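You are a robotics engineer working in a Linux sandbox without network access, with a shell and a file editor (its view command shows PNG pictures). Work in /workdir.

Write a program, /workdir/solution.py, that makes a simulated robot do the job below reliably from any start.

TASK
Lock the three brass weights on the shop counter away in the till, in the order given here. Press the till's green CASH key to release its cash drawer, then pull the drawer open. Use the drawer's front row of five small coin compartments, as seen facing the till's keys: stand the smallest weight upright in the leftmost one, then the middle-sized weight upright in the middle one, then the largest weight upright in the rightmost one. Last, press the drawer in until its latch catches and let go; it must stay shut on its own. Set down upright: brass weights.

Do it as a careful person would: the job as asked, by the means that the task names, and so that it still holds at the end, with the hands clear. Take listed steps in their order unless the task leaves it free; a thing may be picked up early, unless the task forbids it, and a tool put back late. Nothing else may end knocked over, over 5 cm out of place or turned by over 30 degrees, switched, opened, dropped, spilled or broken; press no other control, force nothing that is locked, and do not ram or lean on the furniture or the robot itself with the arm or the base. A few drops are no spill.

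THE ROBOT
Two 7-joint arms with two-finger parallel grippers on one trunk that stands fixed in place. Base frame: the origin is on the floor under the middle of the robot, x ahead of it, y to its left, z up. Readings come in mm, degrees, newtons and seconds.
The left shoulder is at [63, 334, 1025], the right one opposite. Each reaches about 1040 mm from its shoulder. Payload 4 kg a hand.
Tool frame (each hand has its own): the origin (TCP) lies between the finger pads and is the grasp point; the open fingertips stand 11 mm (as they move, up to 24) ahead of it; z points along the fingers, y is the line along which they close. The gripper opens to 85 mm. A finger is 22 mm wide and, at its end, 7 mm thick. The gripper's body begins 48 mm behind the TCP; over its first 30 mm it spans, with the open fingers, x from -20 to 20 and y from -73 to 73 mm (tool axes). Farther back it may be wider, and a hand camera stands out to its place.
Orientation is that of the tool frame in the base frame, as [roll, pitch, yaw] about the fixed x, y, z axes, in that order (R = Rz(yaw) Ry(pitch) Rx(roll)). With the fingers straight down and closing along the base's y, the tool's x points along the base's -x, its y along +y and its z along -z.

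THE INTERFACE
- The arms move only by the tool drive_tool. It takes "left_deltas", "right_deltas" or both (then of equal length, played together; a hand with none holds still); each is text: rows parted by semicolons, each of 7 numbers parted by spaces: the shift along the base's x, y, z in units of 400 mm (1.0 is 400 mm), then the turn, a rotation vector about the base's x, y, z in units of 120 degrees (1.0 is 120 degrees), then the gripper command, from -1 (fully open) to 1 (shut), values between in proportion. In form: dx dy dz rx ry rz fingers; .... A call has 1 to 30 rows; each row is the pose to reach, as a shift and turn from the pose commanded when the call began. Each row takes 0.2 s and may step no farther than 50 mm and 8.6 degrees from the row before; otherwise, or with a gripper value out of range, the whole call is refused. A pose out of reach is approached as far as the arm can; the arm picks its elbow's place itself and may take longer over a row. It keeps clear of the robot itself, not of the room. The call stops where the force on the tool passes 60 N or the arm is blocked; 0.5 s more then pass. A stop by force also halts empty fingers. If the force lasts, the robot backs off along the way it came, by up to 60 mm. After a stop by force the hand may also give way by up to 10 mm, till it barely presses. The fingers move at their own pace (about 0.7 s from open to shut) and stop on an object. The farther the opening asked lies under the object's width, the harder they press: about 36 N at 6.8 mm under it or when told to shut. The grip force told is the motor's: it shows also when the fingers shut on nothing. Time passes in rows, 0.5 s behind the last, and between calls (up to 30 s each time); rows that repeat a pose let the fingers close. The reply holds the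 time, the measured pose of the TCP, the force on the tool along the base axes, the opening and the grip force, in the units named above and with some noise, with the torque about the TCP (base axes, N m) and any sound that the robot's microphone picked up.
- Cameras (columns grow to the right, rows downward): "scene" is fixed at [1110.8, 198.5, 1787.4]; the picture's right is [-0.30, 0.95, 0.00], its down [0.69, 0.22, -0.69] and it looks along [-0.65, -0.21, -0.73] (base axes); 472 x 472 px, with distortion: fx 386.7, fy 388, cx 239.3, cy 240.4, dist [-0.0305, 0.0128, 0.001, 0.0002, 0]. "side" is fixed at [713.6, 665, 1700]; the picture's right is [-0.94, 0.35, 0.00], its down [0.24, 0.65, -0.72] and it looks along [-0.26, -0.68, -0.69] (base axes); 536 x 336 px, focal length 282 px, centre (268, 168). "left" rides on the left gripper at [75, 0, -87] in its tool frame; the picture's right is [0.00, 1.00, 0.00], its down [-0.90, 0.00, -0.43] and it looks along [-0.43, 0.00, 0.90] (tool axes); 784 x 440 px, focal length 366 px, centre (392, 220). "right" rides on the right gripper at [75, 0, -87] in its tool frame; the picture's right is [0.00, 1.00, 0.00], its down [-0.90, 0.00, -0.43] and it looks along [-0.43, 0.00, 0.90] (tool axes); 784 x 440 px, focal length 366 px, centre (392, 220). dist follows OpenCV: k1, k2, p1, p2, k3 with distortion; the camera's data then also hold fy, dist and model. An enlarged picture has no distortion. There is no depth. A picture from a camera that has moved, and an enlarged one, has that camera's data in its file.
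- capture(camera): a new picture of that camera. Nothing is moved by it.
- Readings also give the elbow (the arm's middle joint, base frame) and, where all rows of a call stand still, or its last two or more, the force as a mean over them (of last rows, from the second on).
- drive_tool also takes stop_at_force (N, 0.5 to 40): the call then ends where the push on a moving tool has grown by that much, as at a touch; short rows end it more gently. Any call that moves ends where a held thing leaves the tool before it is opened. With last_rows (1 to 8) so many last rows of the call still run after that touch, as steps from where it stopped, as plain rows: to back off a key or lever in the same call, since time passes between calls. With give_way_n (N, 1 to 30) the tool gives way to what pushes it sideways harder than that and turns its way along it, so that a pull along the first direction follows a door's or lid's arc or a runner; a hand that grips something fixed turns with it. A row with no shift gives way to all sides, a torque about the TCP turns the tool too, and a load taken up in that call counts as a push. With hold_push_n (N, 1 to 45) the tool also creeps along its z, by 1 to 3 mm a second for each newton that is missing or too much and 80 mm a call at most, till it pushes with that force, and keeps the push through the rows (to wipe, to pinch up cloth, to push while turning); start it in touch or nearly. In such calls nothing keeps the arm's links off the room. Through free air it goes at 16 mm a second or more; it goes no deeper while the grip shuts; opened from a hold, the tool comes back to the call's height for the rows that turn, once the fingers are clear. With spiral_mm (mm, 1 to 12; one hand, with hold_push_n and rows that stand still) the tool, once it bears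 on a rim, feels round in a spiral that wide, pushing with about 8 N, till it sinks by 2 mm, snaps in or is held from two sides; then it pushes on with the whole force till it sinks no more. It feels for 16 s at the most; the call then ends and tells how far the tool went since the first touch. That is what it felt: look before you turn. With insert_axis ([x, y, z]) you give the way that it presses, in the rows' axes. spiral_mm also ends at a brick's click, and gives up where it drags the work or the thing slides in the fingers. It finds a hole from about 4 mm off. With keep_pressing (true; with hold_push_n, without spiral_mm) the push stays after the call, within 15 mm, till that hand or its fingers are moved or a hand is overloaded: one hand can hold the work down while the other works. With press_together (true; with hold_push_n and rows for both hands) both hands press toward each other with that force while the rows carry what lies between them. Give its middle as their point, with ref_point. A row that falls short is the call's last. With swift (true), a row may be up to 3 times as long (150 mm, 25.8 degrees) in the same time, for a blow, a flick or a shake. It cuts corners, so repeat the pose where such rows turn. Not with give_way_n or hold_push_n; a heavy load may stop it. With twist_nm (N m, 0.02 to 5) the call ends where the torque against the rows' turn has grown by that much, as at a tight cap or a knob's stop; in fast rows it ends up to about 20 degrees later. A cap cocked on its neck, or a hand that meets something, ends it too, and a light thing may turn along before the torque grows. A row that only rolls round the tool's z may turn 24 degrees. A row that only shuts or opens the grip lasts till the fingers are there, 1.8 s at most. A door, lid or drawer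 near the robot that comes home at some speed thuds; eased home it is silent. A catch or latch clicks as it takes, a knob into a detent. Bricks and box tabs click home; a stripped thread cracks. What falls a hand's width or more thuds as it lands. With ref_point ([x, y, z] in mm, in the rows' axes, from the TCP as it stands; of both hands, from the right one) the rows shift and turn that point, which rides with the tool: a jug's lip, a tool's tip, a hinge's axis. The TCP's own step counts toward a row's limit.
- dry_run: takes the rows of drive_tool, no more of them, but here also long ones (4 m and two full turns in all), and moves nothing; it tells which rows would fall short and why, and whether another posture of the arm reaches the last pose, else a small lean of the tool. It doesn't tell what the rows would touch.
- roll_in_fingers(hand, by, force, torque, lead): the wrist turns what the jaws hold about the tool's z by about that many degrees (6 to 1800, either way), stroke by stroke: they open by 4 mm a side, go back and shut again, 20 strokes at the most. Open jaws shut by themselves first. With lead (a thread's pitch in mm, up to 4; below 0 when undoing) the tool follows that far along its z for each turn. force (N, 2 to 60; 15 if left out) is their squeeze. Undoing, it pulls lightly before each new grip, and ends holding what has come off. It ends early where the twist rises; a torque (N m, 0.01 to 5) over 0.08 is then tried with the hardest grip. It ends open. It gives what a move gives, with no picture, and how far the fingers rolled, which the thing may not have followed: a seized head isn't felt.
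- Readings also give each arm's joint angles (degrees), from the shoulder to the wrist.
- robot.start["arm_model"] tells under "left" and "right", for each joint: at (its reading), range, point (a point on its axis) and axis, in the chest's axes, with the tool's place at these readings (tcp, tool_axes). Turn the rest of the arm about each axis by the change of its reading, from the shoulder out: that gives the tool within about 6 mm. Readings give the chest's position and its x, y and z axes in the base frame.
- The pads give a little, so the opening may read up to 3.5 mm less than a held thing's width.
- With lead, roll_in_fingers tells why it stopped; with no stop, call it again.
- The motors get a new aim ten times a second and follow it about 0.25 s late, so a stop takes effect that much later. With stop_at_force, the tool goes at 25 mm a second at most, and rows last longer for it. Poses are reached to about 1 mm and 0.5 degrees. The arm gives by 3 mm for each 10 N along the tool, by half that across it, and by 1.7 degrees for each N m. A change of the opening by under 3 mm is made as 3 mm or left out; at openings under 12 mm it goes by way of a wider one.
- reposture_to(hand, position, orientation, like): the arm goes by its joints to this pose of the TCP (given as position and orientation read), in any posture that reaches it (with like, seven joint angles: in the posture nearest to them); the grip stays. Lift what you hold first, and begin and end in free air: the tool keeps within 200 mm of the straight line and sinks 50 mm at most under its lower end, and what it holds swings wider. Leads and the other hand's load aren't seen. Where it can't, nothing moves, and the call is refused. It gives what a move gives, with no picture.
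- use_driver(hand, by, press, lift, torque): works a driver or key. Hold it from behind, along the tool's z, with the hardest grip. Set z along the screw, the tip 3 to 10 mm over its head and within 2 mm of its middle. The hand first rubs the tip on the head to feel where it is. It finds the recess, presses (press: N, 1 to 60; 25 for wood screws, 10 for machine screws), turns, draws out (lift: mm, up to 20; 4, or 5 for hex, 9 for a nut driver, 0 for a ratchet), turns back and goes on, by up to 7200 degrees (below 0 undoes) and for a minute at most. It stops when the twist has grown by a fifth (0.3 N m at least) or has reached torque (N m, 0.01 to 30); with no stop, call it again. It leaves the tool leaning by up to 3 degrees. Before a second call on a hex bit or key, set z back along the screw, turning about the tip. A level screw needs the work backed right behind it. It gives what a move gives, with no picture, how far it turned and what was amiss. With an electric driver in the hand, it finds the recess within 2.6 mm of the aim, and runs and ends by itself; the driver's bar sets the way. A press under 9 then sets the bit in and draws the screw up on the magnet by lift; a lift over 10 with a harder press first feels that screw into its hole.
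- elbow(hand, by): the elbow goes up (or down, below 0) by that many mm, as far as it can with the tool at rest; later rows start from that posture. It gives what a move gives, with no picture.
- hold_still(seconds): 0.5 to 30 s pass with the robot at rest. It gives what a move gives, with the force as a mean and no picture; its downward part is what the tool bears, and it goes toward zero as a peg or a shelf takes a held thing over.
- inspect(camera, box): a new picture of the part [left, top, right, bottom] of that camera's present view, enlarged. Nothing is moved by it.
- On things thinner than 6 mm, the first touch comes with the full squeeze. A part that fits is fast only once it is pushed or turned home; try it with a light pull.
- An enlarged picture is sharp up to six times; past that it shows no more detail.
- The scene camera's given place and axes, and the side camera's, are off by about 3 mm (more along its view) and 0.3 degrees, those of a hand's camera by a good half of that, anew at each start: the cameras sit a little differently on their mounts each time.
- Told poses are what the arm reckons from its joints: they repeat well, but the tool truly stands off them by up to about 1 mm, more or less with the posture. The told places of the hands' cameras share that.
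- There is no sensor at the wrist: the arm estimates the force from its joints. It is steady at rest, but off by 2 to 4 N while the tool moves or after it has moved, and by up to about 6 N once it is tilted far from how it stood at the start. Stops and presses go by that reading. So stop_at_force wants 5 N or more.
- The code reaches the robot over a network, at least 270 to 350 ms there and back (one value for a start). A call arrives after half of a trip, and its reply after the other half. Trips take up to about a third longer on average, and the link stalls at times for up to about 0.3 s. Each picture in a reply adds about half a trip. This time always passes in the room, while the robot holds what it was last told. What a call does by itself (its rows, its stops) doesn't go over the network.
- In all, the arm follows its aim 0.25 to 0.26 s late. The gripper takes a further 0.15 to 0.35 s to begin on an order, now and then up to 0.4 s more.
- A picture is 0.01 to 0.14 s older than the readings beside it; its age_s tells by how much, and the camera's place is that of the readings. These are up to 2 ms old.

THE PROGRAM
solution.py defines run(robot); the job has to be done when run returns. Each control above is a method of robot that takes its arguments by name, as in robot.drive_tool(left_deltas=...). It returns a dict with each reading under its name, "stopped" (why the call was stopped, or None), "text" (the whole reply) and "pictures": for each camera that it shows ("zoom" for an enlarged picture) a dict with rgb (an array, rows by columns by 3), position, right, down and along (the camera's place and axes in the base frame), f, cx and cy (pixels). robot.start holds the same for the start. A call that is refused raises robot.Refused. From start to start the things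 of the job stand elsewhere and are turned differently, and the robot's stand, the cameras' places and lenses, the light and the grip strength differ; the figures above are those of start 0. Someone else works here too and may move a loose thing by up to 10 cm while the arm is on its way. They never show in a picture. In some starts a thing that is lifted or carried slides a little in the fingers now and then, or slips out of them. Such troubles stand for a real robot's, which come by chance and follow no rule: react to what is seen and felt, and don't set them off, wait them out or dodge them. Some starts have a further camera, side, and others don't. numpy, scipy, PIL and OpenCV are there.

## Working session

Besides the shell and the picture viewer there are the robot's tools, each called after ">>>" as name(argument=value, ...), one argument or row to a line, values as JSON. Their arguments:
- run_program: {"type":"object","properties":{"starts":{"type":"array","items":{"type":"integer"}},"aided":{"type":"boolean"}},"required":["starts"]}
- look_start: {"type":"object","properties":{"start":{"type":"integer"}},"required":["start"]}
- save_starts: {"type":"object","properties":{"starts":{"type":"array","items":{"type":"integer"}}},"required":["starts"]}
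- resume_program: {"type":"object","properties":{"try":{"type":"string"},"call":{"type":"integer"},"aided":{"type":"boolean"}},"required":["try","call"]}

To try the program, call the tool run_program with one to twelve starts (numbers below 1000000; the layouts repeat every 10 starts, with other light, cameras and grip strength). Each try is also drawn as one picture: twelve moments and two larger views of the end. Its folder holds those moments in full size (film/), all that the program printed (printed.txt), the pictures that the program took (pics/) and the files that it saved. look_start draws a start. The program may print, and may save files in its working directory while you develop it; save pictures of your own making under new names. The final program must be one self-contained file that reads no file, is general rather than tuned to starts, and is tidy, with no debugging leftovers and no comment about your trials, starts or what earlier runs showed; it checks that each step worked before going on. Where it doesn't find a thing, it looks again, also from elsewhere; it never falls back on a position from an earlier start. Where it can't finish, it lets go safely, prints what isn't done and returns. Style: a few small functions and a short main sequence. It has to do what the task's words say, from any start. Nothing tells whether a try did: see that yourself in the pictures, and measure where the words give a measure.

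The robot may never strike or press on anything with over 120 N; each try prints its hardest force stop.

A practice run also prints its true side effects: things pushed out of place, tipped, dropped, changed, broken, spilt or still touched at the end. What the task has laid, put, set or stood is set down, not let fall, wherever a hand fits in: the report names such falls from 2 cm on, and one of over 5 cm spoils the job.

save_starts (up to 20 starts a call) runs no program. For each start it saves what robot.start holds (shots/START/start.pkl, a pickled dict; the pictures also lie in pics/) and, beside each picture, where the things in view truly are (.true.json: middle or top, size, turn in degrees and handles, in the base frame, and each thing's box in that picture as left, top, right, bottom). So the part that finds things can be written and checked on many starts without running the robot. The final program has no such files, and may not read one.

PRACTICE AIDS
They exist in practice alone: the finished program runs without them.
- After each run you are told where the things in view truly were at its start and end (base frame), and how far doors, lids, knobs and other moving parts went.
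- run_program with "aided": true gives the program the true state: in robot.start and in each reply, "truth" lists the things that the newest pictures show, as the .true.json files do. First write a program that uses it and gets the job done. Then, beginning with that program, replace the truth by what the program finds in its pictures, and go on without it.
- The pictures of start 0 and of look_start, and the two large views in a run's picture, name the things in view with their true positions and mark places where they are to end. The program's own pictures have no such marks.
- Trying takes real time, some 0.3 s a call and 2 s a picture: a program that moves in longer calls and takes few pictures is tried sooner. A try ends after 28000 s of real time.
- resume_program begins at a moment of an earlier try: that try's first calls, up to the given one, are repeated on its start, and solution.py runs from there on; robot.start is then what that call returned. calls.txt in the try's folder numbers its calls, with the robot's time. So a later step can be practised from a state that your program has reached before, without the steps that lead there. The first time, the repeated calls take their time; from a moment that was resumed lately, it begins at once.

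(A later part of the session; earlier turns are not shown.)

>>> run_program(
  starts=[60,61,62,63,64,65,66,67,68,69],
  aided=true,
)

```text
start 60: the program ran to its end; ended at 473 s after 161 calls; force stops 0; side effects: none; picture: runs/024_start60/film.png
truly, at the start (base frame, mm): till cash key middle [667.0, -289.0, 1034.0], slid to -0.0 (shut 0.0, open 2.0); till cash drawer middle [715.0, -170.0, 916.0], slid to 0.0 (shut 0.0, open 300.0); small brass weight middle [670.0, 69.0, 897.0], turned 90.0 degrees; left till coin slot top [632.0, -45.0, 903.0], turned -90.0 degrees; middle brass weight middle [650.0, 359.0, 902.0], turned 90.0 degrees; large brass weight middle [650.0, 269.0, 910.0], turned 90.0 degrees; right till coin slot top [632.0, -295.0, 903.0], turned -90.0 degrees
truly, at the end (base frame, mm): till cash key middle [667.0, -289.0, 1034.0], slid to -0.0 (shut 0.0, open 2.0); till cash drawer middle [715.0, -170.0, 916.0], slid to -0.0 (shut 0.0, open 300.0); small brass weight middle [636.0, -46.0, 920.0], turned 60.0 degrees; middle brass weight middle [640.0, -171.0, 925.0], turned 90.0 degrees; large brass weight middle [631.0, -297.0, 933.0], turned 60.0 degrees; till one key middle [690.0, -145.0, 1041.0], slid to -0.0 (shut 0.0, open 2.0); till five key middle [713.0, -169.0, 1048.0], slid to -0.0 (shut 0.0, open 2.0); till void key middle [736.0, -289.0, 1056.0], slid to -0.0 (shut 0.0, open 2.0); rubber stamp middle [640.0, 169.0, 919.0], turned 90.0 degrees
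truly, parts that move: till cash key slides from 0 (shut) to 2 (open) mm: -0 at the start, -0 to 1.6 on the way, -0 at the end; till cash drawer slides from 0 (shut) to 300 (open) mm: 0 at the start, 0 to 217.1 on the way, -0 at the end; till five key slides from 0 (shut) to 2 (open) mm: -0 at the start, -0 to -0 on the way, -0 at the end; till one key slides from 0 (shut) to 2 (open) mm: -0 at the start, -0 to -0 on the way, -0 at the end; till void key slides from 0 (shut) to 2 (open) mm: -0 at the start, -0 to -0 on the way, -0 at the end; shop counter fourth drawer slides from 0 (shut) to 340 (open) mm: 0 at the start, 0 to 0 on the way, 0 at the end; next customer button slides from 0 (shut) to 4 (open) mm: -0 at the start, -0 to -0 on the way, -0 at the end; shop counter third drawer slides from 0 (shut) to 340 (open) mm: 0 at the start, 0 to 0 on the way, 0 at the end

start 61: the program ran to its end; ended at 463 s after 162 calls; force stops 0; side effects: none; picture: runs/024_start61/film.png
truly, at the start (base frame, mm): till cash key middle [717.0, -339.0, 1034.0], slid to -0.0 (shut 0.0, open 2.0); till cash drawer middle [765.0, -220.0, 916.0], slid to 0.0 (shut 0.0, open 300.0); small brass weight middle [720.0, 10.0, 897.0], turned 90.0 degrees; middle brass weight middle [700.0, 300.0, 902.0], turned 90.0 degrees; large brass weight middle [700.0, 210.0, 910.0], turned 90.0 degrees; rubber stamp middle [690.0, 110.0, 919.0], turned 90.0 degrees; order card middle [770.0, 400.0, 881.0], turned -90.0 degrees
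truly, at the end (base frame, mm): till cash key middle [717.0, -339.0, 1034.0], slid to -0.0 (shut 0.0, open 2.0); till cash drawer middle [765.0, -220.0, 916.0], slid to -0.0 (shut 0.0, open 300.0); small brass weight middle [686.0, -100.0, 920.0], turned 46.0 degrees; middle brass weight middle [691.0, -220.0, 925.0], turned 59.0 degrees; third till coin slot top [683.0, -220.0, 903.0], turned -90.0 degrees; large brass weight middle [682.0, -346.0, 933.0], turned 60.0 degrees; right till coin slot top [683.0, -345.0, 903.0], turned -90.0 degrees; till one key middle [740.0, -195.0, 1041.0], slid to -0.0 (shut 0.0, open 2.0); till five key middle [763.0, -219.0, 1048.0], slid to -0.0 (shut 0.0, open 2.0); till void key middle [786.0, -339.0, 1056.0], slid to -0.0 (shut 0.0, open 2.0); rubber stamp middle [690.0, 110.0, 919.0], turned 90.0 degrees
truly, parts that move: till cash key slides from 0 (shut) to 2 (open) mm: -0 at the start, -0 to 1.4 on the way, -0 at the end; till cash drawer slides from 0 (shut) to 300 (open) mm: 0 at the start, 0 to 219.8 on the way, -0 at the end; till one key slides from 0 (shut) to 2 (open) mm: -0 at the start, -0 to -0 on the way, -0 at the end; till five key slides from 0 (shut) to 2 (open) mm: -0 at the start, -0 to -0 on the way, -0 at the end; till void key slides from 0 (shut) to 2 (open) mm: -0 at the start, -0 to -0 on the way, -0 at the end; shop counter fourth drawer slides from 0 (shut) to 340 (open) mm: 0 at the start, 0 to 0 on the way, 0 at the end; shop counter third drawer slides from 0 (shut) to 340 (open) mm: 0 at the start, 0 to 0 on the way, 0 at the end

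start 62: the program ran to its end; ended at 443 s after 161 calls; force stops 0; side effects: none; picture: runs/024_start62/film.png
truly, at the start (base frame, mm): till cash key middle [617.0, -289.0, 1034.0], slid to -0.0 (shut 0.0, open 2.0); till cash drawer middle [665.0, -170.0, 916.0], slid to 0.0 (shut 0.0, open 300.0); small brass weight middle [620.0, 83.0, 897.0], turned 90.0 degrees; middle brass weight middle [600.0, 373.0, 902.0], turned 90.0 degrees; large brass weight middle [600.0, 283.0, 910.0], turned 90.0 degrees; rubber stamp middle [590.0, 183.0, 919.0], turned 90.0 degrees; till one key middle [640.0, -145.0, 1041.0], slid to -0.0 (shut 0.0, open 2.0)
truly, at the end (base frame, mm): till cash key middle [617.0, -289.0, 1034.0], slid to -0.0 (shut 0.0, open 2.0); till cash drawer middle [665.0, -170.0, 916.0], slid to -0.0 (shut 0.0, open 300.0); small brass weight middle [585.0, -45.0, 920.0], turned 90.0 degrees; middle brass weight middle [591.0, -170.0, 925.0], turned 89.0 degrees; large brass weight middle [586.0, -295.0, 933.0], turned 90.0 degrees; till one key middle [640.0, -145.0, 1041.0], slid to -0.0 (shut 0.0, open 2.0); till five key middle [663.0, -169.0, 1048.0], slid to -0.0 (shut 0.0, open 2.0); till void key middle [686.0, -289.0, 1056.0], slid to -0.0 (shut 0.0, open 2.0)
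truly, parts that move: till cash key slides from 0 (shut) to 2 (open) mm: -0 at the start, -0 to 1.3 on the way, -0 at the end; till cash drawer slides from 0 (shut) to 300 (open) mm: 0 at the start, 0 to 220.7 on the way, -0 at the end; till one key slides from 0 (shut) to 2 (open) mm: -0 at the start, -0 to -0 on the way, -0 at the end; till five key slides from 0 (shut) to 2 (open) mm: -0 at the start, -0 to -0 on the way, -0 at the end; till void key slides from 0 (shut) to 2 (open) mm: -0 at the start, -0 to -0 on the way, -0 at the end; shop counter fourth drawer slides from 0 (shut) to 340 (open) mm: 0 at the start, 0 to 0 on the way, 0 at the end; next customer button slides from 0 (shut) to 4 (open) mm: -0 at the start, -0 to -0 on the way, -0 at the end; queue back button slides from 0 (shut) to 4 (open) mm: -0 at the start, -0 to -0 on the way, -0 at the end

start 63: the program ran to its end; ended at 3023 s after 901 calls; force stops 0; side effects: weight tipped; weight on the floor; picture: runs/024_start63/film.png
truly, at the start (base frame, mm): till cash key middle [667.0, -339.0, 1034.0], slid to -0.0 (shut 0.0, open 2.0); till cash drawer middle [715.0, -220.0, 916.0], slid to 0.0 (shut 0.0, open 300.0); small brass weight middle [670.0, 150.0, 897.0], turned 90.0 degrees; left till coin slot top [633.0, -95.0, 903.0], turned -90.0 degrees; middle brass weight middle [650.0, 440.0, 902.0], turned 90.0 degrees; third till coin slot top [633.0, -220.0, 903.0], turned -90.0 degrees; large brass weight middle [650.0, 350.0, 910.0], turned 90.0 degrees; right till coin slot top [633.0, -345.0, 903.0], turned -90.0 degrees
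truly, at the end (base frame, mm): till cash key middle [667.0, -339.0, 1034.0], slid to -0.0 (shut 0.0, open 2.0); till cash drawer middle [435.0, -220.0, 916.0], slid to 279.8 (shut 0.0, open 300.0); small brass weight middle [359.0, -96.0, 920.0], turned -146.0 degrees; left till coin slot top [353.0, -95.0, 903.0], turned -90.0 degrees; middle brass weight middle [359.0, -220.0, 925.0], turned 55.0 degrees; third till coin slot top [353.0, -220.0, 903.0], turned -90.0 degrees; large brass weight middle [269.0, -57.0, 20.0], turned -79.0 degrees; right till coin slot top [353.0, -345.0, 903.0], turned -90.0 degrees; tongs middle [814.0, 266.0, 895.0], turned -180.0 degrees; queue back button middle [1125.0, 260.0, 921.0], slid to -0.0 (shut 0.0, open 4.0); next customer button middle [1125.0, 200.0, 921.0], slid to -0.0 (shut 0.0, open 4.0); rubber stamp middle [640.0, 250.0, 919.0], turned 90.0 degrees; order card middle [720.0, 540.0, 881.0], turned -90.0 degrees; counter bell button middle [1190.0, 480.0, 933.0], slid to -0.0 (shut 0.0, open 4.0); counter bell middle [1190.0, 480.0, 902.0], turned -90.0 degrees
truly, parts that move: till cash key slides from 0 (shut) to 2 (open) mm: -0 at the start, -0 to 1.5 on the way, -0 at the end; till cash drawer slides from 0 (shut) to 300 (open) mm: 0 at the start, 0 to 279.8 on the way, 279.8 at the end; till five key slides from 0 (shut) to 2 (open) mm: -0 at the start, -0 to -0 on the way, -0 at the end; till one key slides from 0 (shut) to 2 (open) mm: -0 at the start, -0 to -0 on the way, -0 at the end; till void key slides from 0 (shut) to 2 (open) mm: -0 at the start, -0 to -0 on the way, -0 at the end; shop counter fourth drawer slides from 0 (shut) to 340 (open) mm: 0 at the start, 0 to 0 on the way, 0 at the end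; shop counter third drawer slides from 0 (shut) to 340 (open) mm: 0 at the start, 0 to 0 on the way, 0 at the end; queue back button slides from 0 (shut) to 4 (open) mm: -0 at the start, -0 to -0 on the way, -0 at the end
Another try at the large weight, since no arm reaches there.
  return _methods._mean(a, axis=axis, dtype=dtype,
  ret = ret.dtype.type(ret / rcount)
Another try at the small weight, since no arm reaches there.
Another try at the small weight, since no arm reaches there.
Another try at the small weight, since no arm reaches there.
Another try at the small weight, since no arm reaches there.
Another try at the small weight, since no arm reaches there.
Another try at the small weight, since no arm reaches there.
Another try at the small weight, since no arm reaches there.
Another try at the small weight, since no arm reaches there.
Another try at the small weight, since no arm reaches there.
Another try at the small weight, since no arm reaches there.
Another try at the small weight, since no arm reaches there.
Another try at the small weight, since no arm reaches there.
Another try at the small weight, since no arm reaches there.
Another try at the small weight, since no arm reaches there.
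Another try at the small weight, since no arm reaches there.
Another try at the small weight, since no arm reaches there.
Another try at the small weight, since no arm reaches there.
Another try at the small weight, since no arm reaches there.
Another try at the small weight, since no arm reaches there.
Another try at the small weight, since no arm reaches there.
Another try at the small weight, since no arm reaches there.
Another try at the small weight, since no arm reaches there.
Another try at the small weight, since no arm reaches there.
Stopped, since the small weight could not be made to stand in its compartment. Not done: stand the largest weight in the rightmost compartment; press the drawer shut.

start 64: the program ran to its end; ended at 447 s after 162 calls; force stops 0; side effects: none; picture: runs/024_start64/film.png
truly, at the start (base frame, mm): till cash key middle [676.0, 267.0, 1034.0], slid to -0.0 (shut 0.0, open 2.0); till cash drawer middle [626.0, 385.0, 916.0], slid to 0.0 (shut 0.0, open 300.0); small brass weight middle [445.0, 502.0, 897.0], turned 135.0 degrees; middle brass weight middle [226.0, 693.0, 902.0], turned 135.0 degrees; large brass weight middle [290.0, 629.0, 910.0], turned 135.0 degrees; till one key middle [590.0, 385.0, 1041.0], slid to -0.0 (shut 0.0, open 2.0); till five key middle [624.0, 385.0, 1048.0], slid to -0.0 (shut 0.0, open 2.0); rubber stamp middle [354.0, 552.0, 919.0], turned 135.0 degrees
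truly, at the end (base frame, mm): till cash key middle [676.0, 267.0, 1034.0], slid to -0.0 (shut 0.0, open 2.0); till cash drawer middle [626.0, 385.0, 916.0], slid to -0.0 (shut 0.0, open 300.0); small brass weight middle [481.0, 417.0, 920.0], turned -30.0 degrees; middle brass weight middle [573.0, 332.0, 925.0], turned 135.0 degrees; large brass weight middle [656.0, 238.0, 933.0], turned 137.0 degrees; till one key middle [590.0, 385.0, 1041.0], slid to -0.0 (shut 0.0, open 2.0); till five key middle [624.0, 385.0, 1048.0], slid to -0.0 (shut 0.0, open 2.0); till void key middle [725.0, 316.0, 1056.0], slid to -0.0 (shut 0.0, open 2.0); rubber stamp middle [354.0, 552.0, 919.0], turned 135.0 degrees
truly, parts that move: till cash key slides from 0 (shut) to 2 (open) mm: -0 at the start, -0 to 1.4 on the way, -0 at the end; till cash drawer slides from 0 (shut) to 300 (open) mm: 0 at the start, 0 to 220.8 on the way, -0 at the end; till one key slides from 0 (shut) to 2 (open) mm: -0 at the start, -0 to -0 on the way, -0 at the end; till five key slides from 0 (shut) to 2 (open) mm: -0 at the start, -0 to -0 on the way, -0 at the end; till void key slides from 0 (shut) to 2 (open) mm: -0 at the start, -0 to -0 on the way, -0 at the end; shop counter fourth drawer slides from 0 (shut) to 340 (open) mm: 0 at the start, 0 to 0 on the way, 0 at the end; next customer button slides from 0 (shut) to 4 (open) mm: -0 at the start, -0 to -0 on the way, -0 at the end; queue back button slides from 0 (shut) to 4 (open) mm: -0 at the start, -0 to -0 on the way, -0 at the end

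start 65: the program ran to its end; ended at 470 s after 168 calls; force stops 0; side effects: none; picture: runs/024_start65/film.png
truly, at the start (base frame, mm): till cash key middle [667.0, -289.0, 1034.0], slid to -0.0 (shut 0.0, open 2.0); till cash drawer middle [715.0, -170.0, 916.0], slid to 0.0 (shut 0.0, open 300.0); small brass weight middle [670.0, 162.0, 897.0], turned 90.0 degrees; left till coin slot top [633.0, -45.0, 903.0], turned -90.0 degrees; middle brass weight middle [650.0, 452.0, 902.0], turned 90.0 degrees; large brass weight middle [650.0, 362.0, 910.0], turned 90.0 degrees; right till coin slot top [633.0, -295.0, 903.0], turned -90.0 degrees
truly, at the end (base frame, mm): till cash key middle [667.0, -289.0, 1034.0], slid to -0.0 (shut 0.0, open 2.0); till cash drawer middle [715.0, -170.0, 916.0], slid to -0.0 (shut 0.0, open 300.0); small brass weight middle [637.0, -44.0, 920.0], turned 74.0 degrees; middle brass weight middle [640.0, -171.0, 925.0], turned 90.0 degrees; large brass weight middle [632.0, -295.0, 933.0], turned 60.0 degrees; till one key middle [690.0, -145.0, 1041.0], slid to -0.0 (shut 0.0, open 2.0); till five key middle [713.0, -169.0, 1048.0], slid to -0.0 (shut 0.0, open 2.0); till void key middle [736.0, -289.0, 1056.0], slid to -0.0 (shut 0.0, open 2.0)
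truly, parts that move: till cash key slides from 0 (shut) to 2 (open) mm: -0 at the start, -0 to 1.4 on the way, -0 at the end; till cash drawer slides from 0 (shut) to 300 (open) mm: 0 at the start, 0 to 219.5 on the way, -0 at the end; till five key slides from 0 (shut) to 2 (open) mm: -0 at the start, -0 to -0 on the way, -0 at the end; till one key slides from 0 (shut) to 2 (open) mm: -0 at the start, -0 to -0 on the way, -0 at the end; till void key slides from 0 (shut) to 2 (open) mm: -0 at the start, -0 to -0 on the way, -0 at the end; shop counter fourth drawer slides from 0 (shut) to 340 (open) mm: 0 at the start, 0 to 0 on the way, 0 at the end; shop counter third drawer slides from 0 (shut) to 340 (open) mm: 0 at the start, 0 to 0 on the way, 0 at the end

start 66: the program ran to its end; ended at 471 s after 173 calls; force stops 0; side effects: none; picture: runs/024_start66/film.png
truly, at the start (base frame, mm): till cash key middle [717.0, -389.0, 1034.0], slid to -0.0 (shut 0.0, open 2.0); till cash drawer middle [765.0, -270.0, 916.0], slid to 0.0 (shut 0.0, open 300.0); small brass weight middle [720.0, 113.0, 897.0], turned 90.0 degrees; middle brass weight middle [700.0, 403.0, 902.0], turned 90.0 degrees; large brass weight middle [700.0, 313.0, 910.0], turned 90.0 degrees; rubber stamp middle [690.0, 213.0, 919.0], turned 90.0 degrees
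truly, at the end (base frame, mm): till cash key middle [717.0, -389.0, 1034.0], slid to -0.0 (shut 0.0, open 2.0); till cash drawer middle [765.0, -270.0, 916.0], slid to -0.0 (shut 0.0, open 300.0); small brass weight middle [687.0, -144.0, 920.0], turned 60.0 degrees; middle brass weight middle [683.0, -269.0, 925.0], turned 45.0 degrees; large brass weight middle [682.0, -395.0, 933.0], turned 60.0 degrees; till one key middle [740.0, -245.0, 1041.0], slid to -0.0 (shut 0.0, open 2.0); till five key middle [763.0, -269.0, 1048.0], slid to -0.0 (shut 0.0, open 2.0); till void key middle [786.0, -389.0, 1056.0], slid to -0.0 (shut 0.0, open 2.0)
truly, parts that move: till cash key slides from 0 (shut) to 2 (open) mm: -0 at the start, -0 to 2 on the way, -0 at the end; till cash drawer slides from 0 (shut) to 300 (open) mm: 0 at the start, 0 to 220.5 on the way, -0 at the end; till one key slides from 0 (shut) to 2 (open) mm: -0 at the start, -0 to -0 on the way, -0 at the end; till five key slides from 0 (shut) to 2 (open) mm: -0 at the start, -0 to -0 on the way, -0 at the end; till void key slides from 0 (shut) to 2 (open) mm: -0 at the start, -0 to -0 on the way, -0 at the end; shop counter fourth drawer slides from 0 (shut) to 340 (open) mm: 0 at the start, 0 to 0 on the way, 0 at the end; queue back button slides from 0 (shut) to 4 (open) mm: -0 at the start, -0 to -0 on the way, -0 at the end; shop counter third drawer slides from 0 (shut) to 340 (open) mm: 0 at the start, 0 to 0 on the way, 0 at the end

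start 67: the program ran to its end; ended at 489 s after 168 calls; force stops 0; side effects: none; picture: runs/024_start67/film.png
truly, at the start (base frame, mm): till cash key middle [617.0, -289.0, 1034.0], slid to -0.0 (shut 0.0, open 2.0); till cash drawer middle [665.0, -170.0, 916.0], slid to 0.0 (shut 0.0, open 300.0); small brass weight middle [620.0, 238.0, 897.0], turned 90.0 degrees; middle brass weight middle [600.0, 528.0, 902.0], turned 90.0 degrees; large brass weight middle [600.0, 438.0, 910.0], turned 90.0 degrees; till one key middle [640.0, -145.0, 1041.0], slid to -0.0 (shut 0.0, open 2.0); till five key middle [663.0, -169.0, 1048.0], slid to -0.0 (shut 0.0, open 2.0); till void key middle [686.0, -289.0, 1056.0], slid to -0.0 (shut 0.0, open 2.0)
truly, at the end (base frame, mm): till cash key middle [617.0, -289.0, 1034.0], slid to -0.0 (shut 0.0, open 2.0); till cash drawer middle [665.0, -170.0, 916.0], slid to -0.0 (shut 0.0, open 300.0); small brass weight middle [586.0, -46.0, 920.0], turned 90.0 degrees; middle brass weight middle [591.0, -171.0, 925.0], turned 89.0 degrees; large brass weight middle [586.0, -297.0, 933.0], turned 75.0 degrees; till one key middle [640.0, -145.0, 1041.0], slid to -0.0 (shut 0.0, open 2.0); till five key middle [663.0, -169.0, 1048.0], slid to -0.0 (shut 0.0, open 2.0); till void key middle [686.0, -289.0, 1056.0], slid to -0.0 (shut 0.0, open 2.0)
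truly, parts that move: till cash key slides from 0 (shut) to 2 (open) mm: -0 at the start, -0 to 1.5 on the way, -0 at the end; till cash drawer slides from 0 (shut) to 300 (open) mm: 0 at the start, 0 to 219.7 on the way, -0 at the end; till one key slides from 0 (shut) to 2 (open) mm: -0 at the start, -0 to -0 on the way, -0 at the end; till five key slides from 0 (shut) to 2 (open) mm: -0 at the start, -0 to -0 on the way, -0 at the end; till void key slides from 0 (shut) to 2 (open) mm: -0 at the start, -0 to -0 on the way, -0 at the end; shop counter fourth drawer slides from 0 (shut) to 340 (open) mm: 0 at the start, 0 to 0 on the way, 0 at the end; next customer button slides from 0 (shut) to 4 (open) mm: -0 at the start, -0 to -0 on the way, -0 at the end; shop counter third drawer slides from 0 (shut) to 340 (open) mm: 0 at the start, 0 to 0 on the way, 0 at the end

start 68: the program ran to its end; ended at 435 s after 155 calls; force stops 0; side effects: none; picture: runs/024_start68/film.png
truly, at the start (base frame, mm): till cash key middle [747.0, 267.0, 1034.0], slid to -0.0 (shut 0.0, open 2.0); till cash drawer middle [697.0, 385.0, 916.0], slid to 0.0 (shut 0.0, open 300.0); small brass weight middle [515.0, 503.0, 897.0], turned 135.0 degrees; middle brass weight middle [296.0, 694.0, 902.0], turned 135.0 degrees; large brass weight middle [359.0, 631.0, 910.0], turned 135.0 degrees; till one key middle [661.0, 385.0, 1041.0], slid to -0.0 (shut 0.0, open 2.0); rubber stamp middle [423.0, 553.0, 919.0], turned 135.0 degrees; till five key middle [694.0, 385.0, 1048.0], slid to -0.0 (shut 0.0, open 2.0)
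truly, at the end (base frame, mm): till cash key middle [747.0, 267.0, 1034.0], slid to -0.0 (shut 0.0, open 2.0); till cash drawer middle [697.0, 385.0, 916.0], slid to -0.0 (shut 0.0, open 300.0); small brass weight middle [552.0, 418.0, 920.0], turned 136.0 degrees; middle brass weight middle [644.0, 331.0, 925.0], turned 135.0 degrees; large brass weight middle [727.0, 239.0, 933.0], turned 136.0 degrees; till one key middle [661.0, 385.0, 1041.0], slid to -0.0 (shut 0.0, open 2.0); till five key middle [694.0, 385.0, 1048.0], slid to -0.0 (shut 0.0, open 2.0); till void key middle [795.0, 316.0, 1056.0], slid to -0.0 (shut 0.0, open 2.0); rubber stamp middle [423.0, 553.0, 919.0], turned 135.0 degrees
truly, parts that move: till cash key slides from 0 (shut) to 2 (open) mm: -0 at the start, -0 to 1.4 on the way, -0 at the end; till cash drawer slides from 0 (shut) to 300 (open) mm: 0 at the start, 0 to 219.3 on the way, -0 at the end; till one key slides from 0 (shut) to 2 (open) mm: -0 at the start, -0 to -0 on the way, -0 at the end; till five key slides from 0 (shut) to 2 (open) mm: -0 at the start, -0 to -0 on the way, -0 at the end; till void key slides from 0 (shut) to 2 (open) mm: -0 at the start, -0 to -0 on the way, -0 at the end; shop counter fourth drawer slides from 0 (shut) to 340 (open) mm: 0 at the start, 0 to 0 on the way, 0 at the end

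start 69: the program ran to its end; ended at 506 s after 174 calls; force stops 0; side effects: none; picture: runs/024_start69/film.png
truly, at the start (base frame, mm): till cash key middle [617.0, -389.0, 1034.0], slid to -0.0 (shut 0.0, open 2.0); till cash drawer middle [665.0, -270.0, 916.0], slid to 0.0 (shut 0.0, open 300.0); small brass weight middle [620.0, 105.0, 897.0], turned 90.0 degrees; middle brass weight middle [600.0, 395.0, 902.0], turned 90.0 degrees; large brass weight middle [600.0, 305.0, 910.0], turned 90.0 degrees; rubber stamp middle [590.0, 205.0, 919.0], turned 90.0 degrees
truly, at the end (base frame, mm): till cash key middle [617.0, -389.0, 1034.0], slid to -0.0 (shut 0.0, open 2.0); till cash drawer middle [665.0, -270.0, 916.0], slid to -0.0 (shut 0.0, open 300.0); small brass weight middle [587.0, -145.0, 920.0], turned 90.0 degrees; left till coin slot top [583.0, -145.0, 903.0], turned -90.0 degrees; middle brass weight middle [591.0, -272.0, 925.0], turned 75.0 degrees; large brass weight middle [583.0, -396.0, 933.0], turned 60.0 degrees; till one key middle [640.0, -245.0, 1041.0], slid to -0.0 (shut 0.0, open 2.0); till five key middle [663.0, -269.0, 1048.0], slid to -0.0 (shut 0.0, open 2.0); till void key middle [686.0, -389.0, 1056.0], slid to -0.0 (shut 0.0, open 2.0)
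truly, parts that move: till cash key slides from 0 (shut) to 2 (open) mm: -0 at the start, -0 to 1.5 on the way, -0 at the end; till cash drawer slides from 0 (shut) to 300 (open) mm: 0 at the start, 0 to 221.1 on the way, -0 at the end; till five key slides from 0 (shut) to 2 (open) mm: -0 at the start, -0 to -0 on the way, -0 at the end; till one key slides from 0 (shut) to 2 (open) mm: -0 at the start, -0 to -0 on the way, -0 at the end; till void key slides from 0 (shut) to 2 (open) mm: -0 at the start, -0 to -0 on the way, -0 at the end; shop counter fourth drawer slides from 0 (shut) to 340 (open) mm: 0 at the start, 0 to 0 on the way, 0 at the end; next customer button slides from 0 (shut) to 4 (open) mm: -0 at the start, -0 to -0 on the way, -0 at the end; queue back button slides from 0 (shut) to 4 (open) mm: -0 at the start, -0 to -0 on the way, -0 at the end
```

```bash
cd /workdir; python brief.py 024_start63 | grep -v "no plan there is no room" | uniq -c | cut -c1-240 | head -120
```

```text
      1 == runs/024_start63
      1   TILLERR [-0.2  0.6  0.2]
      1   look s
      4   look sml
      1   PLAN small w 25 g 49 [125, 374, 37] 12 -> [-130, 128, 60] 12
      1   there [  3.1 -40.3] 0.0
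      1   look sml
      1   PLAN small w 25 g 49 [97, 282, 37] 12 -> [-130, 128, 60] 12
      1    ! left 26 [670.2  33.6 990.1] gap 16.0 0.0 F [-1.9, 1. ['stopped in row 5 (left hand): the held thing left the tool; the commanded pose is now the measured one']
      1   look sml small[129, 289, 12] lean 90/90 err [-0.1, 0.6, 0.5]
      1   PLAN small w 35 g 59 [130, 295, 28] 15 -> [125, 301, 28] 15
      1    ! left 21 [673.9  78.5 949.7] gap 25.2 0.0 F [-1.6, 1. ['stopped in row 8 (left hand): the held thing left the tool; the commanded pose is now the measured one']
      1   look sml small[115, 279, 12] lean 90/90 err [-0.4, 0.2, 0.5]
      1   PLAN small w 35 g 59 [115, 285, 28] 15 -> [116, 350, 28] 0
      1   look sml small[120, 346, 12] lean 90/90 err [0.7, -0.0, 0.5]
      1   PLAN small w 25 g 49 [108, 346, 27] 42 -> [107, 343, 26] 48
      1    ! left 30 [655.4 126.6 949.8] gap 16.8 0.0 F [-1.3, -1 ['stopped in row 6 (left hand): the held thing left the tool; the commanded pose is now the measured one']
      1   look sml small[122, 304, 12] lean 90/90 err [0.3, 0.9, 0.5]
      1   PLAN small w 25 g 49 [110, 305, 27] 42 -> [106, 346, 26] 48
      1   look sml
      1   PLAN small w 25 g 49 [120, 351, 33] 0 -> [-126, 125, 56] 0
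      2   look sml
      1   PLAN middle w 31 g 55 [103, 663, 37] 12 -> [-126, 3, 60] 12
      2   look sml
      1   PLAN large w 42 g 66 [102, 578, 49] 32 -> [-132, -118, 72] 32
      1    ! left 30 [ 645.6   19.2 1035. ] gap 33.2 0.1 F [-1.2, ['stopped in row 20 (left hand): the held thing left the tool; the commanded pose is now the measured one']
      1   look sml
      1   PLAN large w 42 g 66 [117, 258, 49] 32 -> [-132, -118, 72] 32
      1    ! left 27 [ 643.8    6.6 1057.6] gap 33.2 0.1 F [-2.2, ['heard: thud', 'stopped in row 7 (left hand): the held thing left the tool; the commanded pose is now the measured one']
     17   look sm
      1   look 
     11   look sm
      1   look sml large[636, 692, 26] lean 109/90 err [910.0, 535.2, 883.9]
     13   look sm
     11   look 
      1   look sl small[576, 479, 41] lean 120/0 err [765.9, 356.0, -0.3] large[634, 699, 21] lean 90/90 err [912.6, 542.2, 881.3]
      1   look sl small[579, 478, 32] lean 155/0 err [764.1, 354.0, -11.0] large[628, 696, 21] lean 90/90 err [905.5, 528.0, 881.3]
      1   look sml small[577, 478, 34] lean 156/0 err [762.5, 354.4, -8.7] middle[660, 716, 16] lean 90/0 err [850.2, 719.7, -29.3] large[619, 682, 31] lean 129/90 err [899.4, 517.6, 887.8]
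      1   look sl small[576, 478, 36] lean 155/0 err [761.2, 354.2, -7.4]
      1   look sl small[577, 478, 34] lean 156/0 err [762.8, 354.1, -9.4]
      1   look sl small[577, 478, 40] lean 116/0 err [766.8, 356.2, -1.4]
      1   look sl small[586, 479, 32] lean 34/0 err [770.3, 356.1, -4.4]
      1   look sl small[578, 477, 33] lean 151/0 err [762.9, 353.1, -10.1]
      1   look sml small[585, 480, 32] lean 32/0 err [769.9, 356.7, -4.3] middle[660, 718, 16] lean 90/0 err [849.7, 721.3, -29.3] large[624, 693, 25] lean 81/90 err [901.1, 524.8, 885.8]
      1   look sl small[579, 478, 37] lean 119/0 err [769.0, 355.5, -4.4] large[628, 696, 21] lean 90/90 err [905.3, 528.4, 881.3]
      1   look sl small[585, 478, 33] lean 31/0 err [769.9, 355.5, -4.2] large[634, 697, 21] lean 90/90 err [912.6, 540.5, 881.3]
      1   look sl small[580, 478, 29] lean 153/0 err [765.4, 353.9, -13.5] large[633, 695, 21] lean 90/90 err [912.0, 538.8, 881.3]
      1   look sl small[577, 478, 34] lean 155/0 err [762.4, 353.9, -8.7] large[635, 704, 21] lean 90/90 err [913.8, 546.7, 881.3]
      1   look sl small[585, 479, 33] lean 33/0 err [769.8, 355.7, -3.9] large[636, 701, 21] lean 90/90 err [914.1, 544.8, 881.3]
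      1   look sl small[578, 478, 33] lean 155/0 err [763.2, 354.4, -10.1] large[633, 698, 21] lean 90/90 err [911.6, 541.5, 881.3]
      1   look sl small[576, 478, 36] lean 156/0 err [761.2, 354.3, -6.7] large[631, 699, 21] lean 90/90 err [907.2, 530.5, 881.3]
      1   look sl small[576, 478, 41] lean 117/0 err [765.3, 355.7, -0.2]
      1   look sl small[575, 479, 43] lean 119/0 err [764.8, 356.2, 1.2] large[627, 695, 21] lean 90/90 err [903.4, 527.1, 881.3]
      1   look sl small[578, 478, 32] lean 153/0 err [763.8, 353.5, -10.7] large[619, 684, 32] lean 129/90 err [899.5, 520.0, 888.0]
      1   look sl small[578, 478, 33] lean 152/0 err [763.3, 353.8, -9.7]
      1   look sl small[585, 478, 33] lean 31/0 err [769.7, 355.7, -3.8]
      1   look sml small[576, 478, 41] lean 116/0 err [765.9, 356.1, -0.2] middle[661, 715, 16] lean 90/0 err [850.1, 718.6, -29.3] large[626, 695, 21] lean 90/90 err [902.8, 526.6, 881.3]
      1   look sml small[576, 478, 35] lean 155/0 err [761.8, 354.1, -7.9] middle[660, 714, 16] lean 90/0 err [849.3, 718.5, -29.3] large[627, 698, 21] lean 90/90 err [904.3, 529.5, 881.3]
      1   look sml small[575, 478, 42] lean 113/0 err [764.5, 355.7, 0.5] middle[660, 714, 16] lean 90/0 err [849.6, 717.9, -29.3] large[626, 695, 21] lean 90/90 err [902.1, 527.1, 881.3]
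      1   look sl small[577, 478, 34] lean 153/0 err [762.7, 353.9, -8.6] large[628, 697, 21] lean 90/90 err [905.3, 529.2, 881.3]
      1   look sl small[577, 479, 40] lean 116/0 err [766.8, 356.2, -1.6] large[635, 702, 21] lean 90/90 err [914.0, 545.1, 881.3]
      1   look sml small[577, 478, 35] lean 156/0 err [762.0, 354.3, -7.7] middle[659, 715, 16] lean 90/0 err [848.8, 718.8, -29.3] large[626, 694, 21] lean 90/90 err [902.9, 526.2, 881.3]
      1   look sl small[577, 478, 34] lean 155/0 err [762.3, 354.1, -8.7] large[633, 698, 21] lean 90/90 err [912.0, 541.1, 881.3]
      1   look sl small[575, 479, 42] lean 117/0 err [764.4, 356.3, 0.9] large[633, 695, 21] lean 90/90 err [911.4, 538.4, 881.3]
      1   look sl small[576, 478, 34] lean 156/0 err [761.9, 354.0, -8.4] large[634, 698, 21] lean 90/90 err [912.2, 541.2, 881.3]
      1   look sl small[587, 480, 39] lean 118/0 err [776.6, 356.8, -2.3] large[626, 695, 21] lean 90/90 err [903.0, 526.6, 881.3]
      1   look sl small[584, 478, 33] lean 30/0 err [769.1, 355.6, -4.0] large[635, 702, 21] lean 90/90 err [913.8, 545.1, 881.3]
      1   look sl small[577, 478, 33] lean 155/0 err [762.7, 354.0, -9.8] large[633, 698, 21] lean 90/90 err [911.2, 541.1, 881.3]
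      1   look sl small[581, 478, 35] lean 118/0 err [770.8, 355.0, -6.6] large[634, 697, 21] lean 90/90 err [912.3, 540.3, 881.3]
      1   look sl small[578, 478, 33] lean 156/0 err [763.8, 354.2, -10.3] large[632, 697, 21] lean 90/90 err [911.0, 540.6, 881.3]
      1   look sl small[585, 478, 32] lean 31/0 err [769.8, 355.8, -4.3] large[634, 700, 21] lean 90/90 err [913.4, 542.7, 881.3]
      1   look sl small[576, 478, 36] lean 153/0 err [761.2, 353.7, -6.7] large[636, 703, 21] lean 90/90 err [915.6, 545.7, 881.3]
      1   look sl small[578, 478, 33] lean 153/0 err [762.8, 353.8, -9.6] large[633, 699, 21] lean 90/90 err [908.3, 530.7, 881.3]
      1   look sml small[576, 478, 35] lean 155/0 err [761.7, 353.8, -7.7] middle[661, 715, 16] lean 90/0 err [850.8, 718.5, -29.3] large[628, 696, 21] lean 90/90 err [905.8, 528.1, 881.3]
      1   look sl small[586, 478, 31] lean 32/0 err [770.4, 355.5, -5.4] large[628, 697, 21] lean 90/90 err [905.0, 529.3, 881.3]
      1   look sl small[578, 478, 38] lean 117/0 err [767.6, 355.8, -2.9] large[637, 702, 21] lean 90/90 err [915.4, 545.8, 881.3]
      1   look sml small[577, 479, 40] lean 116/0 err [767.1, 356.0, -1.5] middle[661, 715, 16] lean 90/0 err [850.9, 719.0, -29.3] large[627, 696, 21] lean 90/90 err [903.6, 527.5, 881.3]
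      1   look sl small[577, 478, 35] lean 154/0 err [762.2, 354.2, -8.0] large[632, 699, 21] lean 90/90 err [907.8, 531.1, 881.3]
      1   look sl small[578, 478, 38] lean 118/0 err [768.1, 355.1, -3.0] large[634, 696, 21] lean 90/90 err [912.1, 539.0, 881.3]
      1   printed: hes there.
      2 Another try at the small weight, since no arm reaches there.
      1 Stopped, since the small weight could not be made to stand in its compartment. Not done: stand the largest weight in the rightmost compartment; press the drawer shut.
```

View /workdir/runs/024_start63/film.png

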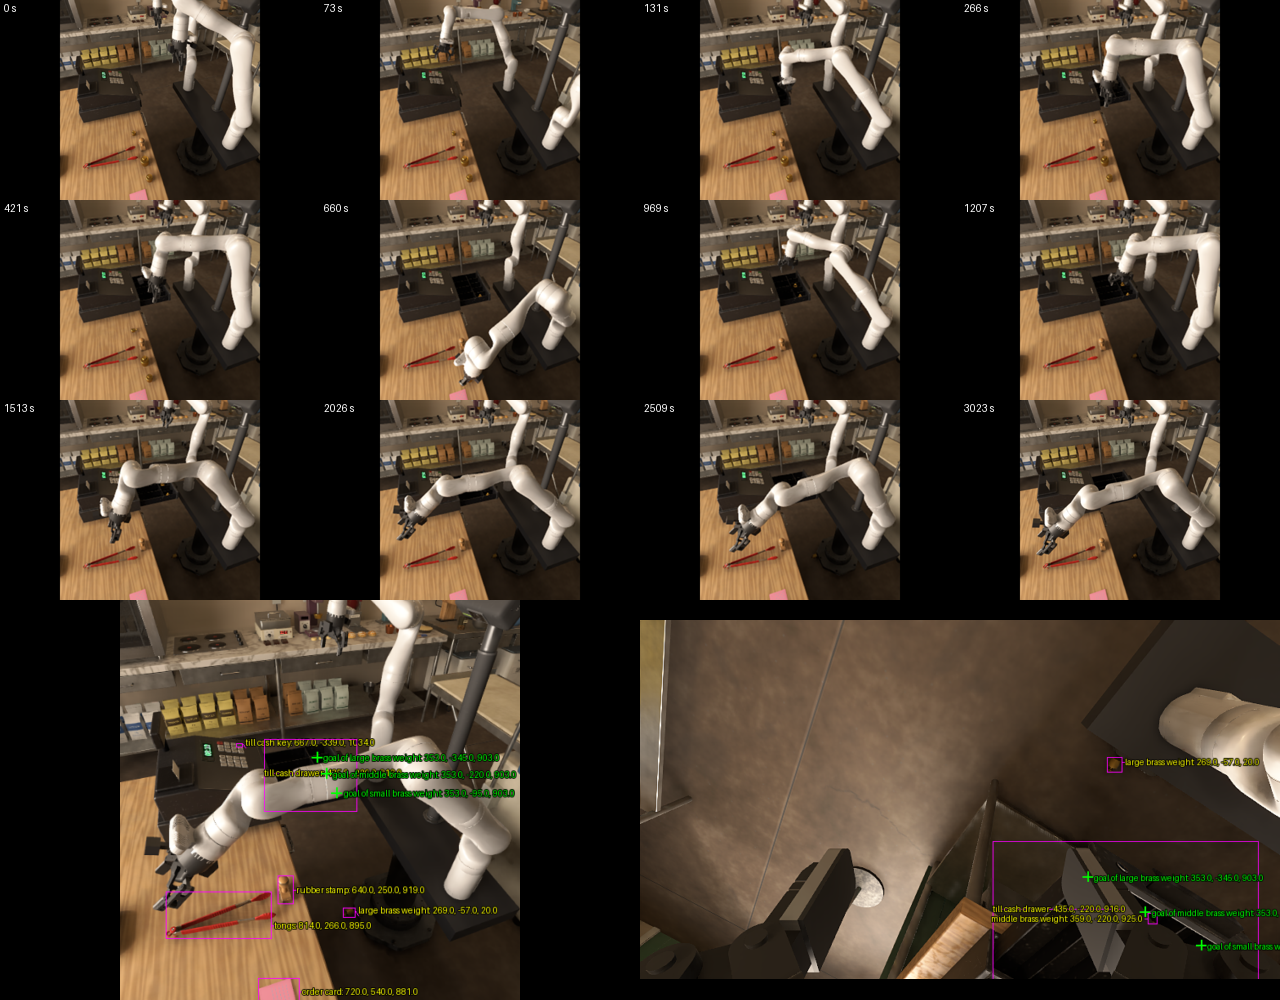

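```bash
cd /workdir; cat brief.py; cat src/dev.py; grep -n -B3 -A3 "held thing left" runs/024_start63/log.txt | cut -c1-700 | tail -24
```

```text
import sys,re,glob
for pat in sys.argv[1:]:
  for d in sorted(glob.glob(f'runs/{pat}*')):
    print('==',d); last=None
    for l in open(d+'/log.txt'):
        l=l.rstrip()
        if l.startswith('TILLERR') or l.startswith(('DROP','DRAG','refused','no plan')): print(' ',l[:110])
        elif l.startswith('PLAN'):
            m=re.match(r'PLAN (\w+) cost (\S+) w (\d+) gap (\d+) pick (\[.*?\]) tilt (\d+).*put (\[.*?\]) tilt (\d+)',l)
            f=lambda s:[round(float(x)) for x in s[1:-1].split()]
            print('  PLAN',m[1],'w',m[3],'g',m[4],f(m[5]),m[6],'->',f(m[7]),m[8])
        elif l.startswith('LOOK'):
            items=re.findall(r'(\w+) at (\[.*?\]) lean (\d+)(?: ERR (\[.*?\]) true (\S+))?',l); out=[]
            for n,p,le,e,t in items:
                err=[float(x) for x in e[1:-1].split()] if e else [0,0,0]
                if (int(le)>0 or max(abs(err[0]),abs(err[1]))>2.5 or (t and t!='0')) and (n,p) not in (last or []): out.append(f"{n}{[round(float(x)) for x in p[1:-1].split()]} lean {le}/{t} err {err}")
            last=[(n,p) for n,p,*_ in items]
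            m=re.search(r'out (\S+) (\S+)',l)
            if m[2]!='None' and abs(float(m[1])-float(m[2]))>3: out.append(f'OUT {m[1]}/{m[2]}')
            print('  look',''.join(n[0] for n,*_ in items),*out)
        elif l.startswith('there'):
            q=float(l.split()[-1])
            if q<0.8: print(' ',l[:50])
        elif l.startswith('landed'):
            v=[float(x) for x in re.search(r'\[(.*?)\]',l)[1].split()]
            if abs(v[2])>3 or 'False' in l: print(' ',l)
        elif l.startswith('out') and 'False' in l or l.startswith('home') and 'False' in l: print(' ',l)
        elif l.startswith('  drive') and re.search('left the tool|out of reach|blocked|passed|thud|short',l): print('   !',l[8:60],l[l.index("['") if "['" in l else l.index('["'):][:130])
    print('  printed:',open(d+'/printed.txt').read()[-300:].strip())
import os, sys, time
def log_note(patch, *a): patch.dbg = a
TRUTH = {}
def log(*a):
    np.set_printoptions(precision=1, suppress=True, linewidth=250)
    with open('log.txt', 'a') as f: print(*a, file=f)
def log_drive(arm, n):
    r = arm.reading
    log('  drive', arm.hand, n, arm.position, 'gap', arm.gap, r[arm.hand + '_finger_force'], 'F', r[arm.hand + '_contact_force'], r['time'],
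        [l[:110] for l in r['text'].split('\n') if l.strip() and not l.startswith(('left_', 'right_', 'chest', 'time')) and 'joints allow' not in l])
def log_picture(r, arm):
    for t in r.get('truth', []): TRUTH[t['name']] = t
    names = sorted(f for f in os.listdir('pics') if f.endswith('png')) if os.path.isdir('pics') else []
    log('PIC', names[-1] if names else None, arm.gap, arm.mount.round(2).tolist(),
        [(t['name'][:6], t['centre'], t.get('tilt'), t.get('yaw'), t.get('now')) for t in r.get('truth', []) if 'brass' in t['name'] or 'cash drawer' in t['name']])
    return r
def log_look(rig, spot):
    out = []
    d = TRUTH.get('till cash drawer')
    if d and not TRUTH.get('_e'):
        TRUTH['_e'] = 1; log('TILLERR', -rig.till.local(np.r_[(np.array(d['handles'][0]) - np.array(d['axis']) * d['now'])[:2], 880]))
    for w in rig.weights:
        t = TRUTH.get(w.name + ' brass weight')
        if w.seen:
            out.append(f"{w.name} at {rig.till.local(w.middle)} lean {np.degrees(np.arccos(w.axis[2])):.0f}" + (f" ERR {w.middle + w.axis * w.size * .1375 - t['centre']} true {t['tilt']}" if t else ''))
    log('LOOK', rig.till.local(spot), 'out', round(rig.till.out, 1), TRUTH.get('till cash drawer', {}).get('now'), *out)
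    cv2.imwrite(f"map_{len([f for f in os.listdir('.') if f.startswith('map_')]):02d}.png", np.clip(np.maximum(rig.ground.things, rig.ground.fixed) * 2 + 20 + 20 * rig.ground.known, 0, 255).astype('u1')[-200::-2, :600:-2])
def log_plan(rig, w, grasp, gap, pick, put):
    R = turn('z', rig.till.heading).T
    d = lambda p: (rig.till.local(p[0]), 'tilt', round(np.degrees(np.arccos(min(1, -p[1][2, 2])))), 'x', R @ p[1][:, 0], 'z', R @ p[1][:, 2])
    log('PLAN', w.name, 'cost', round(grasp.cost, 1), 'w', round(grasp.width), 'gap', round(gap), 'pick', *d(pick), 'put', *d(put))

--
235-  drive left 1 [654.2 127.  908. ] gap 25.2 36.0 F [-1.6, -1.2, 1.5] 456.3 []
236-  drive left 2 [654.2 127.  908. ] gap 25.2 36.1 F [-1.6, -1.1, 1.6] 457.5 []
237-carry [[108, 346, 28], [108, 346, 54], [109, 346, 70], [109, 346, 70], [110, 346, 70], [110, 345, 70], [110, 345, 71], [110, 344, 70], [110, 344, 70], [110, 343, 70], [110, 343, 70], [110, 343, 69], [109, 342, 69], [109, 342, 68], [108, 342, 68], [108, 342, 67], [107, 342, 67]] lean 0
238:  drive left 30 [655.4 126.6 949.8] gap 16.8 0.0 F [-1.3, -1.5, 1.5] 459.9 ['stopped in row 6 (left hand): the held thing left the tool; the commanded pose is now the measured one']
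239-  drive left 1 [655.1 126.4 950.1] gap 31.6 0.0 F [-1.3, -1.9, 1.6] 461.3 []
240-  drive left 2 [655.1 126.3 950.1] gap 31.6 0.0 F [-1.2, -1.9, 1.6] 462.5 []
241-  drive left 6 [ 655.2  126.6 1024. ] gap 31.6 0.1 F [-2.5, -0.2, 0.2] 465.3 []
--
377-  drive left 1 [648.7 358.2 929.4] gap 42.8 33.7 F [-2.6, -2.1, 2.3] 736.5 []
378-  drive left 2 [648.7 358.2 929.4] gap 42.8 33.1 F [-2.8, -2.4, 2.4] 737.7 []
379-carry [[103, 578, 49], [103, 578, 76], [137, 559, 93], [169, 517, 93], [179, 466, 93], [177, 416, 85], [154, 368, 85], [132, 320, 86], [121, 269, 85], [108, 247, 130], [93, 228, 178], [82, 200, 218], [67, 155, 209], [25, 130, 201], [-1, 112, 162], [-17, 82, 123], [-32, 32, 123], [-54, -14, 129], [-83, -57, 129], [-119, -96, 129], [-132, -118, 133]] lean 0
380:  drive left 30 [ 645.6   19.2 1035. ] gap 33.2 0.1 F [-1.2, -0.7, 2.3] 742.6 ['stopped in row 20 (left hand): the held thing left the tool; the commanded pose is now the measured one']
381-  drive left 1 [ 645.6   19.1 1035.2] gap 49.2 0.1 F [-2.1, -1.2, 2.2] 744.0 []
382-  drive left 2 [ 645.6   19.1 1035.2] gap 49.2 0.0 F [-2.0, -1.3, 2.1] 745.2 []
383-  drive left 3 [ 645.6   19.1 1055.3] gap 49.2 0.1 F [-1.2, 0.1, 0.6] 746.6 []
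--
405-  drive left 1 [663.1  38.4 929. ] gap 42.4 32.3 F [-0.3, 0.7, 2.6] 788.7 []
406-  drive left 2 [663.1  38.4 929. ] gap 42.4 32.4 F [-0.1, 0.7, 2.8] 789.9 []
407-carry [[117, 258, 49], [117, 258, 75], [114, 248, 125], [101, 228, 171], [86, 208, 216], [72, 162, 216], [37, 136, 201], [7, 120, 171], [-10, 95, 133], [-29, 51, 123], [-46, 3, 123], [-68, -40, 129], [-103, -78, 129], [-128, -110, 133]] lean 0
408:  drive left 27 [ 643.8    6.6 1057.6] gap 33.2 0.1 F [-2.2, -0.3, 1.5] 792.2 ['heard: thud', 'stopped in row 7 (left hand): the held thing left the tool; the commanded pose is now the measured one']
409-  drive left 1 [ 643.7    6.5 1057.4] gap 49.2 0.1 F [-2.9, -0.6, 2.1] 793.6 []
410-  drive left 2 [ 643.7    6.5 1057.4] gap 49.2 0.0 F [-2.9, -0.6, 2.1] 794.8 []
411-  drive left 3 [ 643.9    6.8 1077.4] gap 49.2 0.1 F [-3.2, -0.7, 1.4] 796.2 []
```

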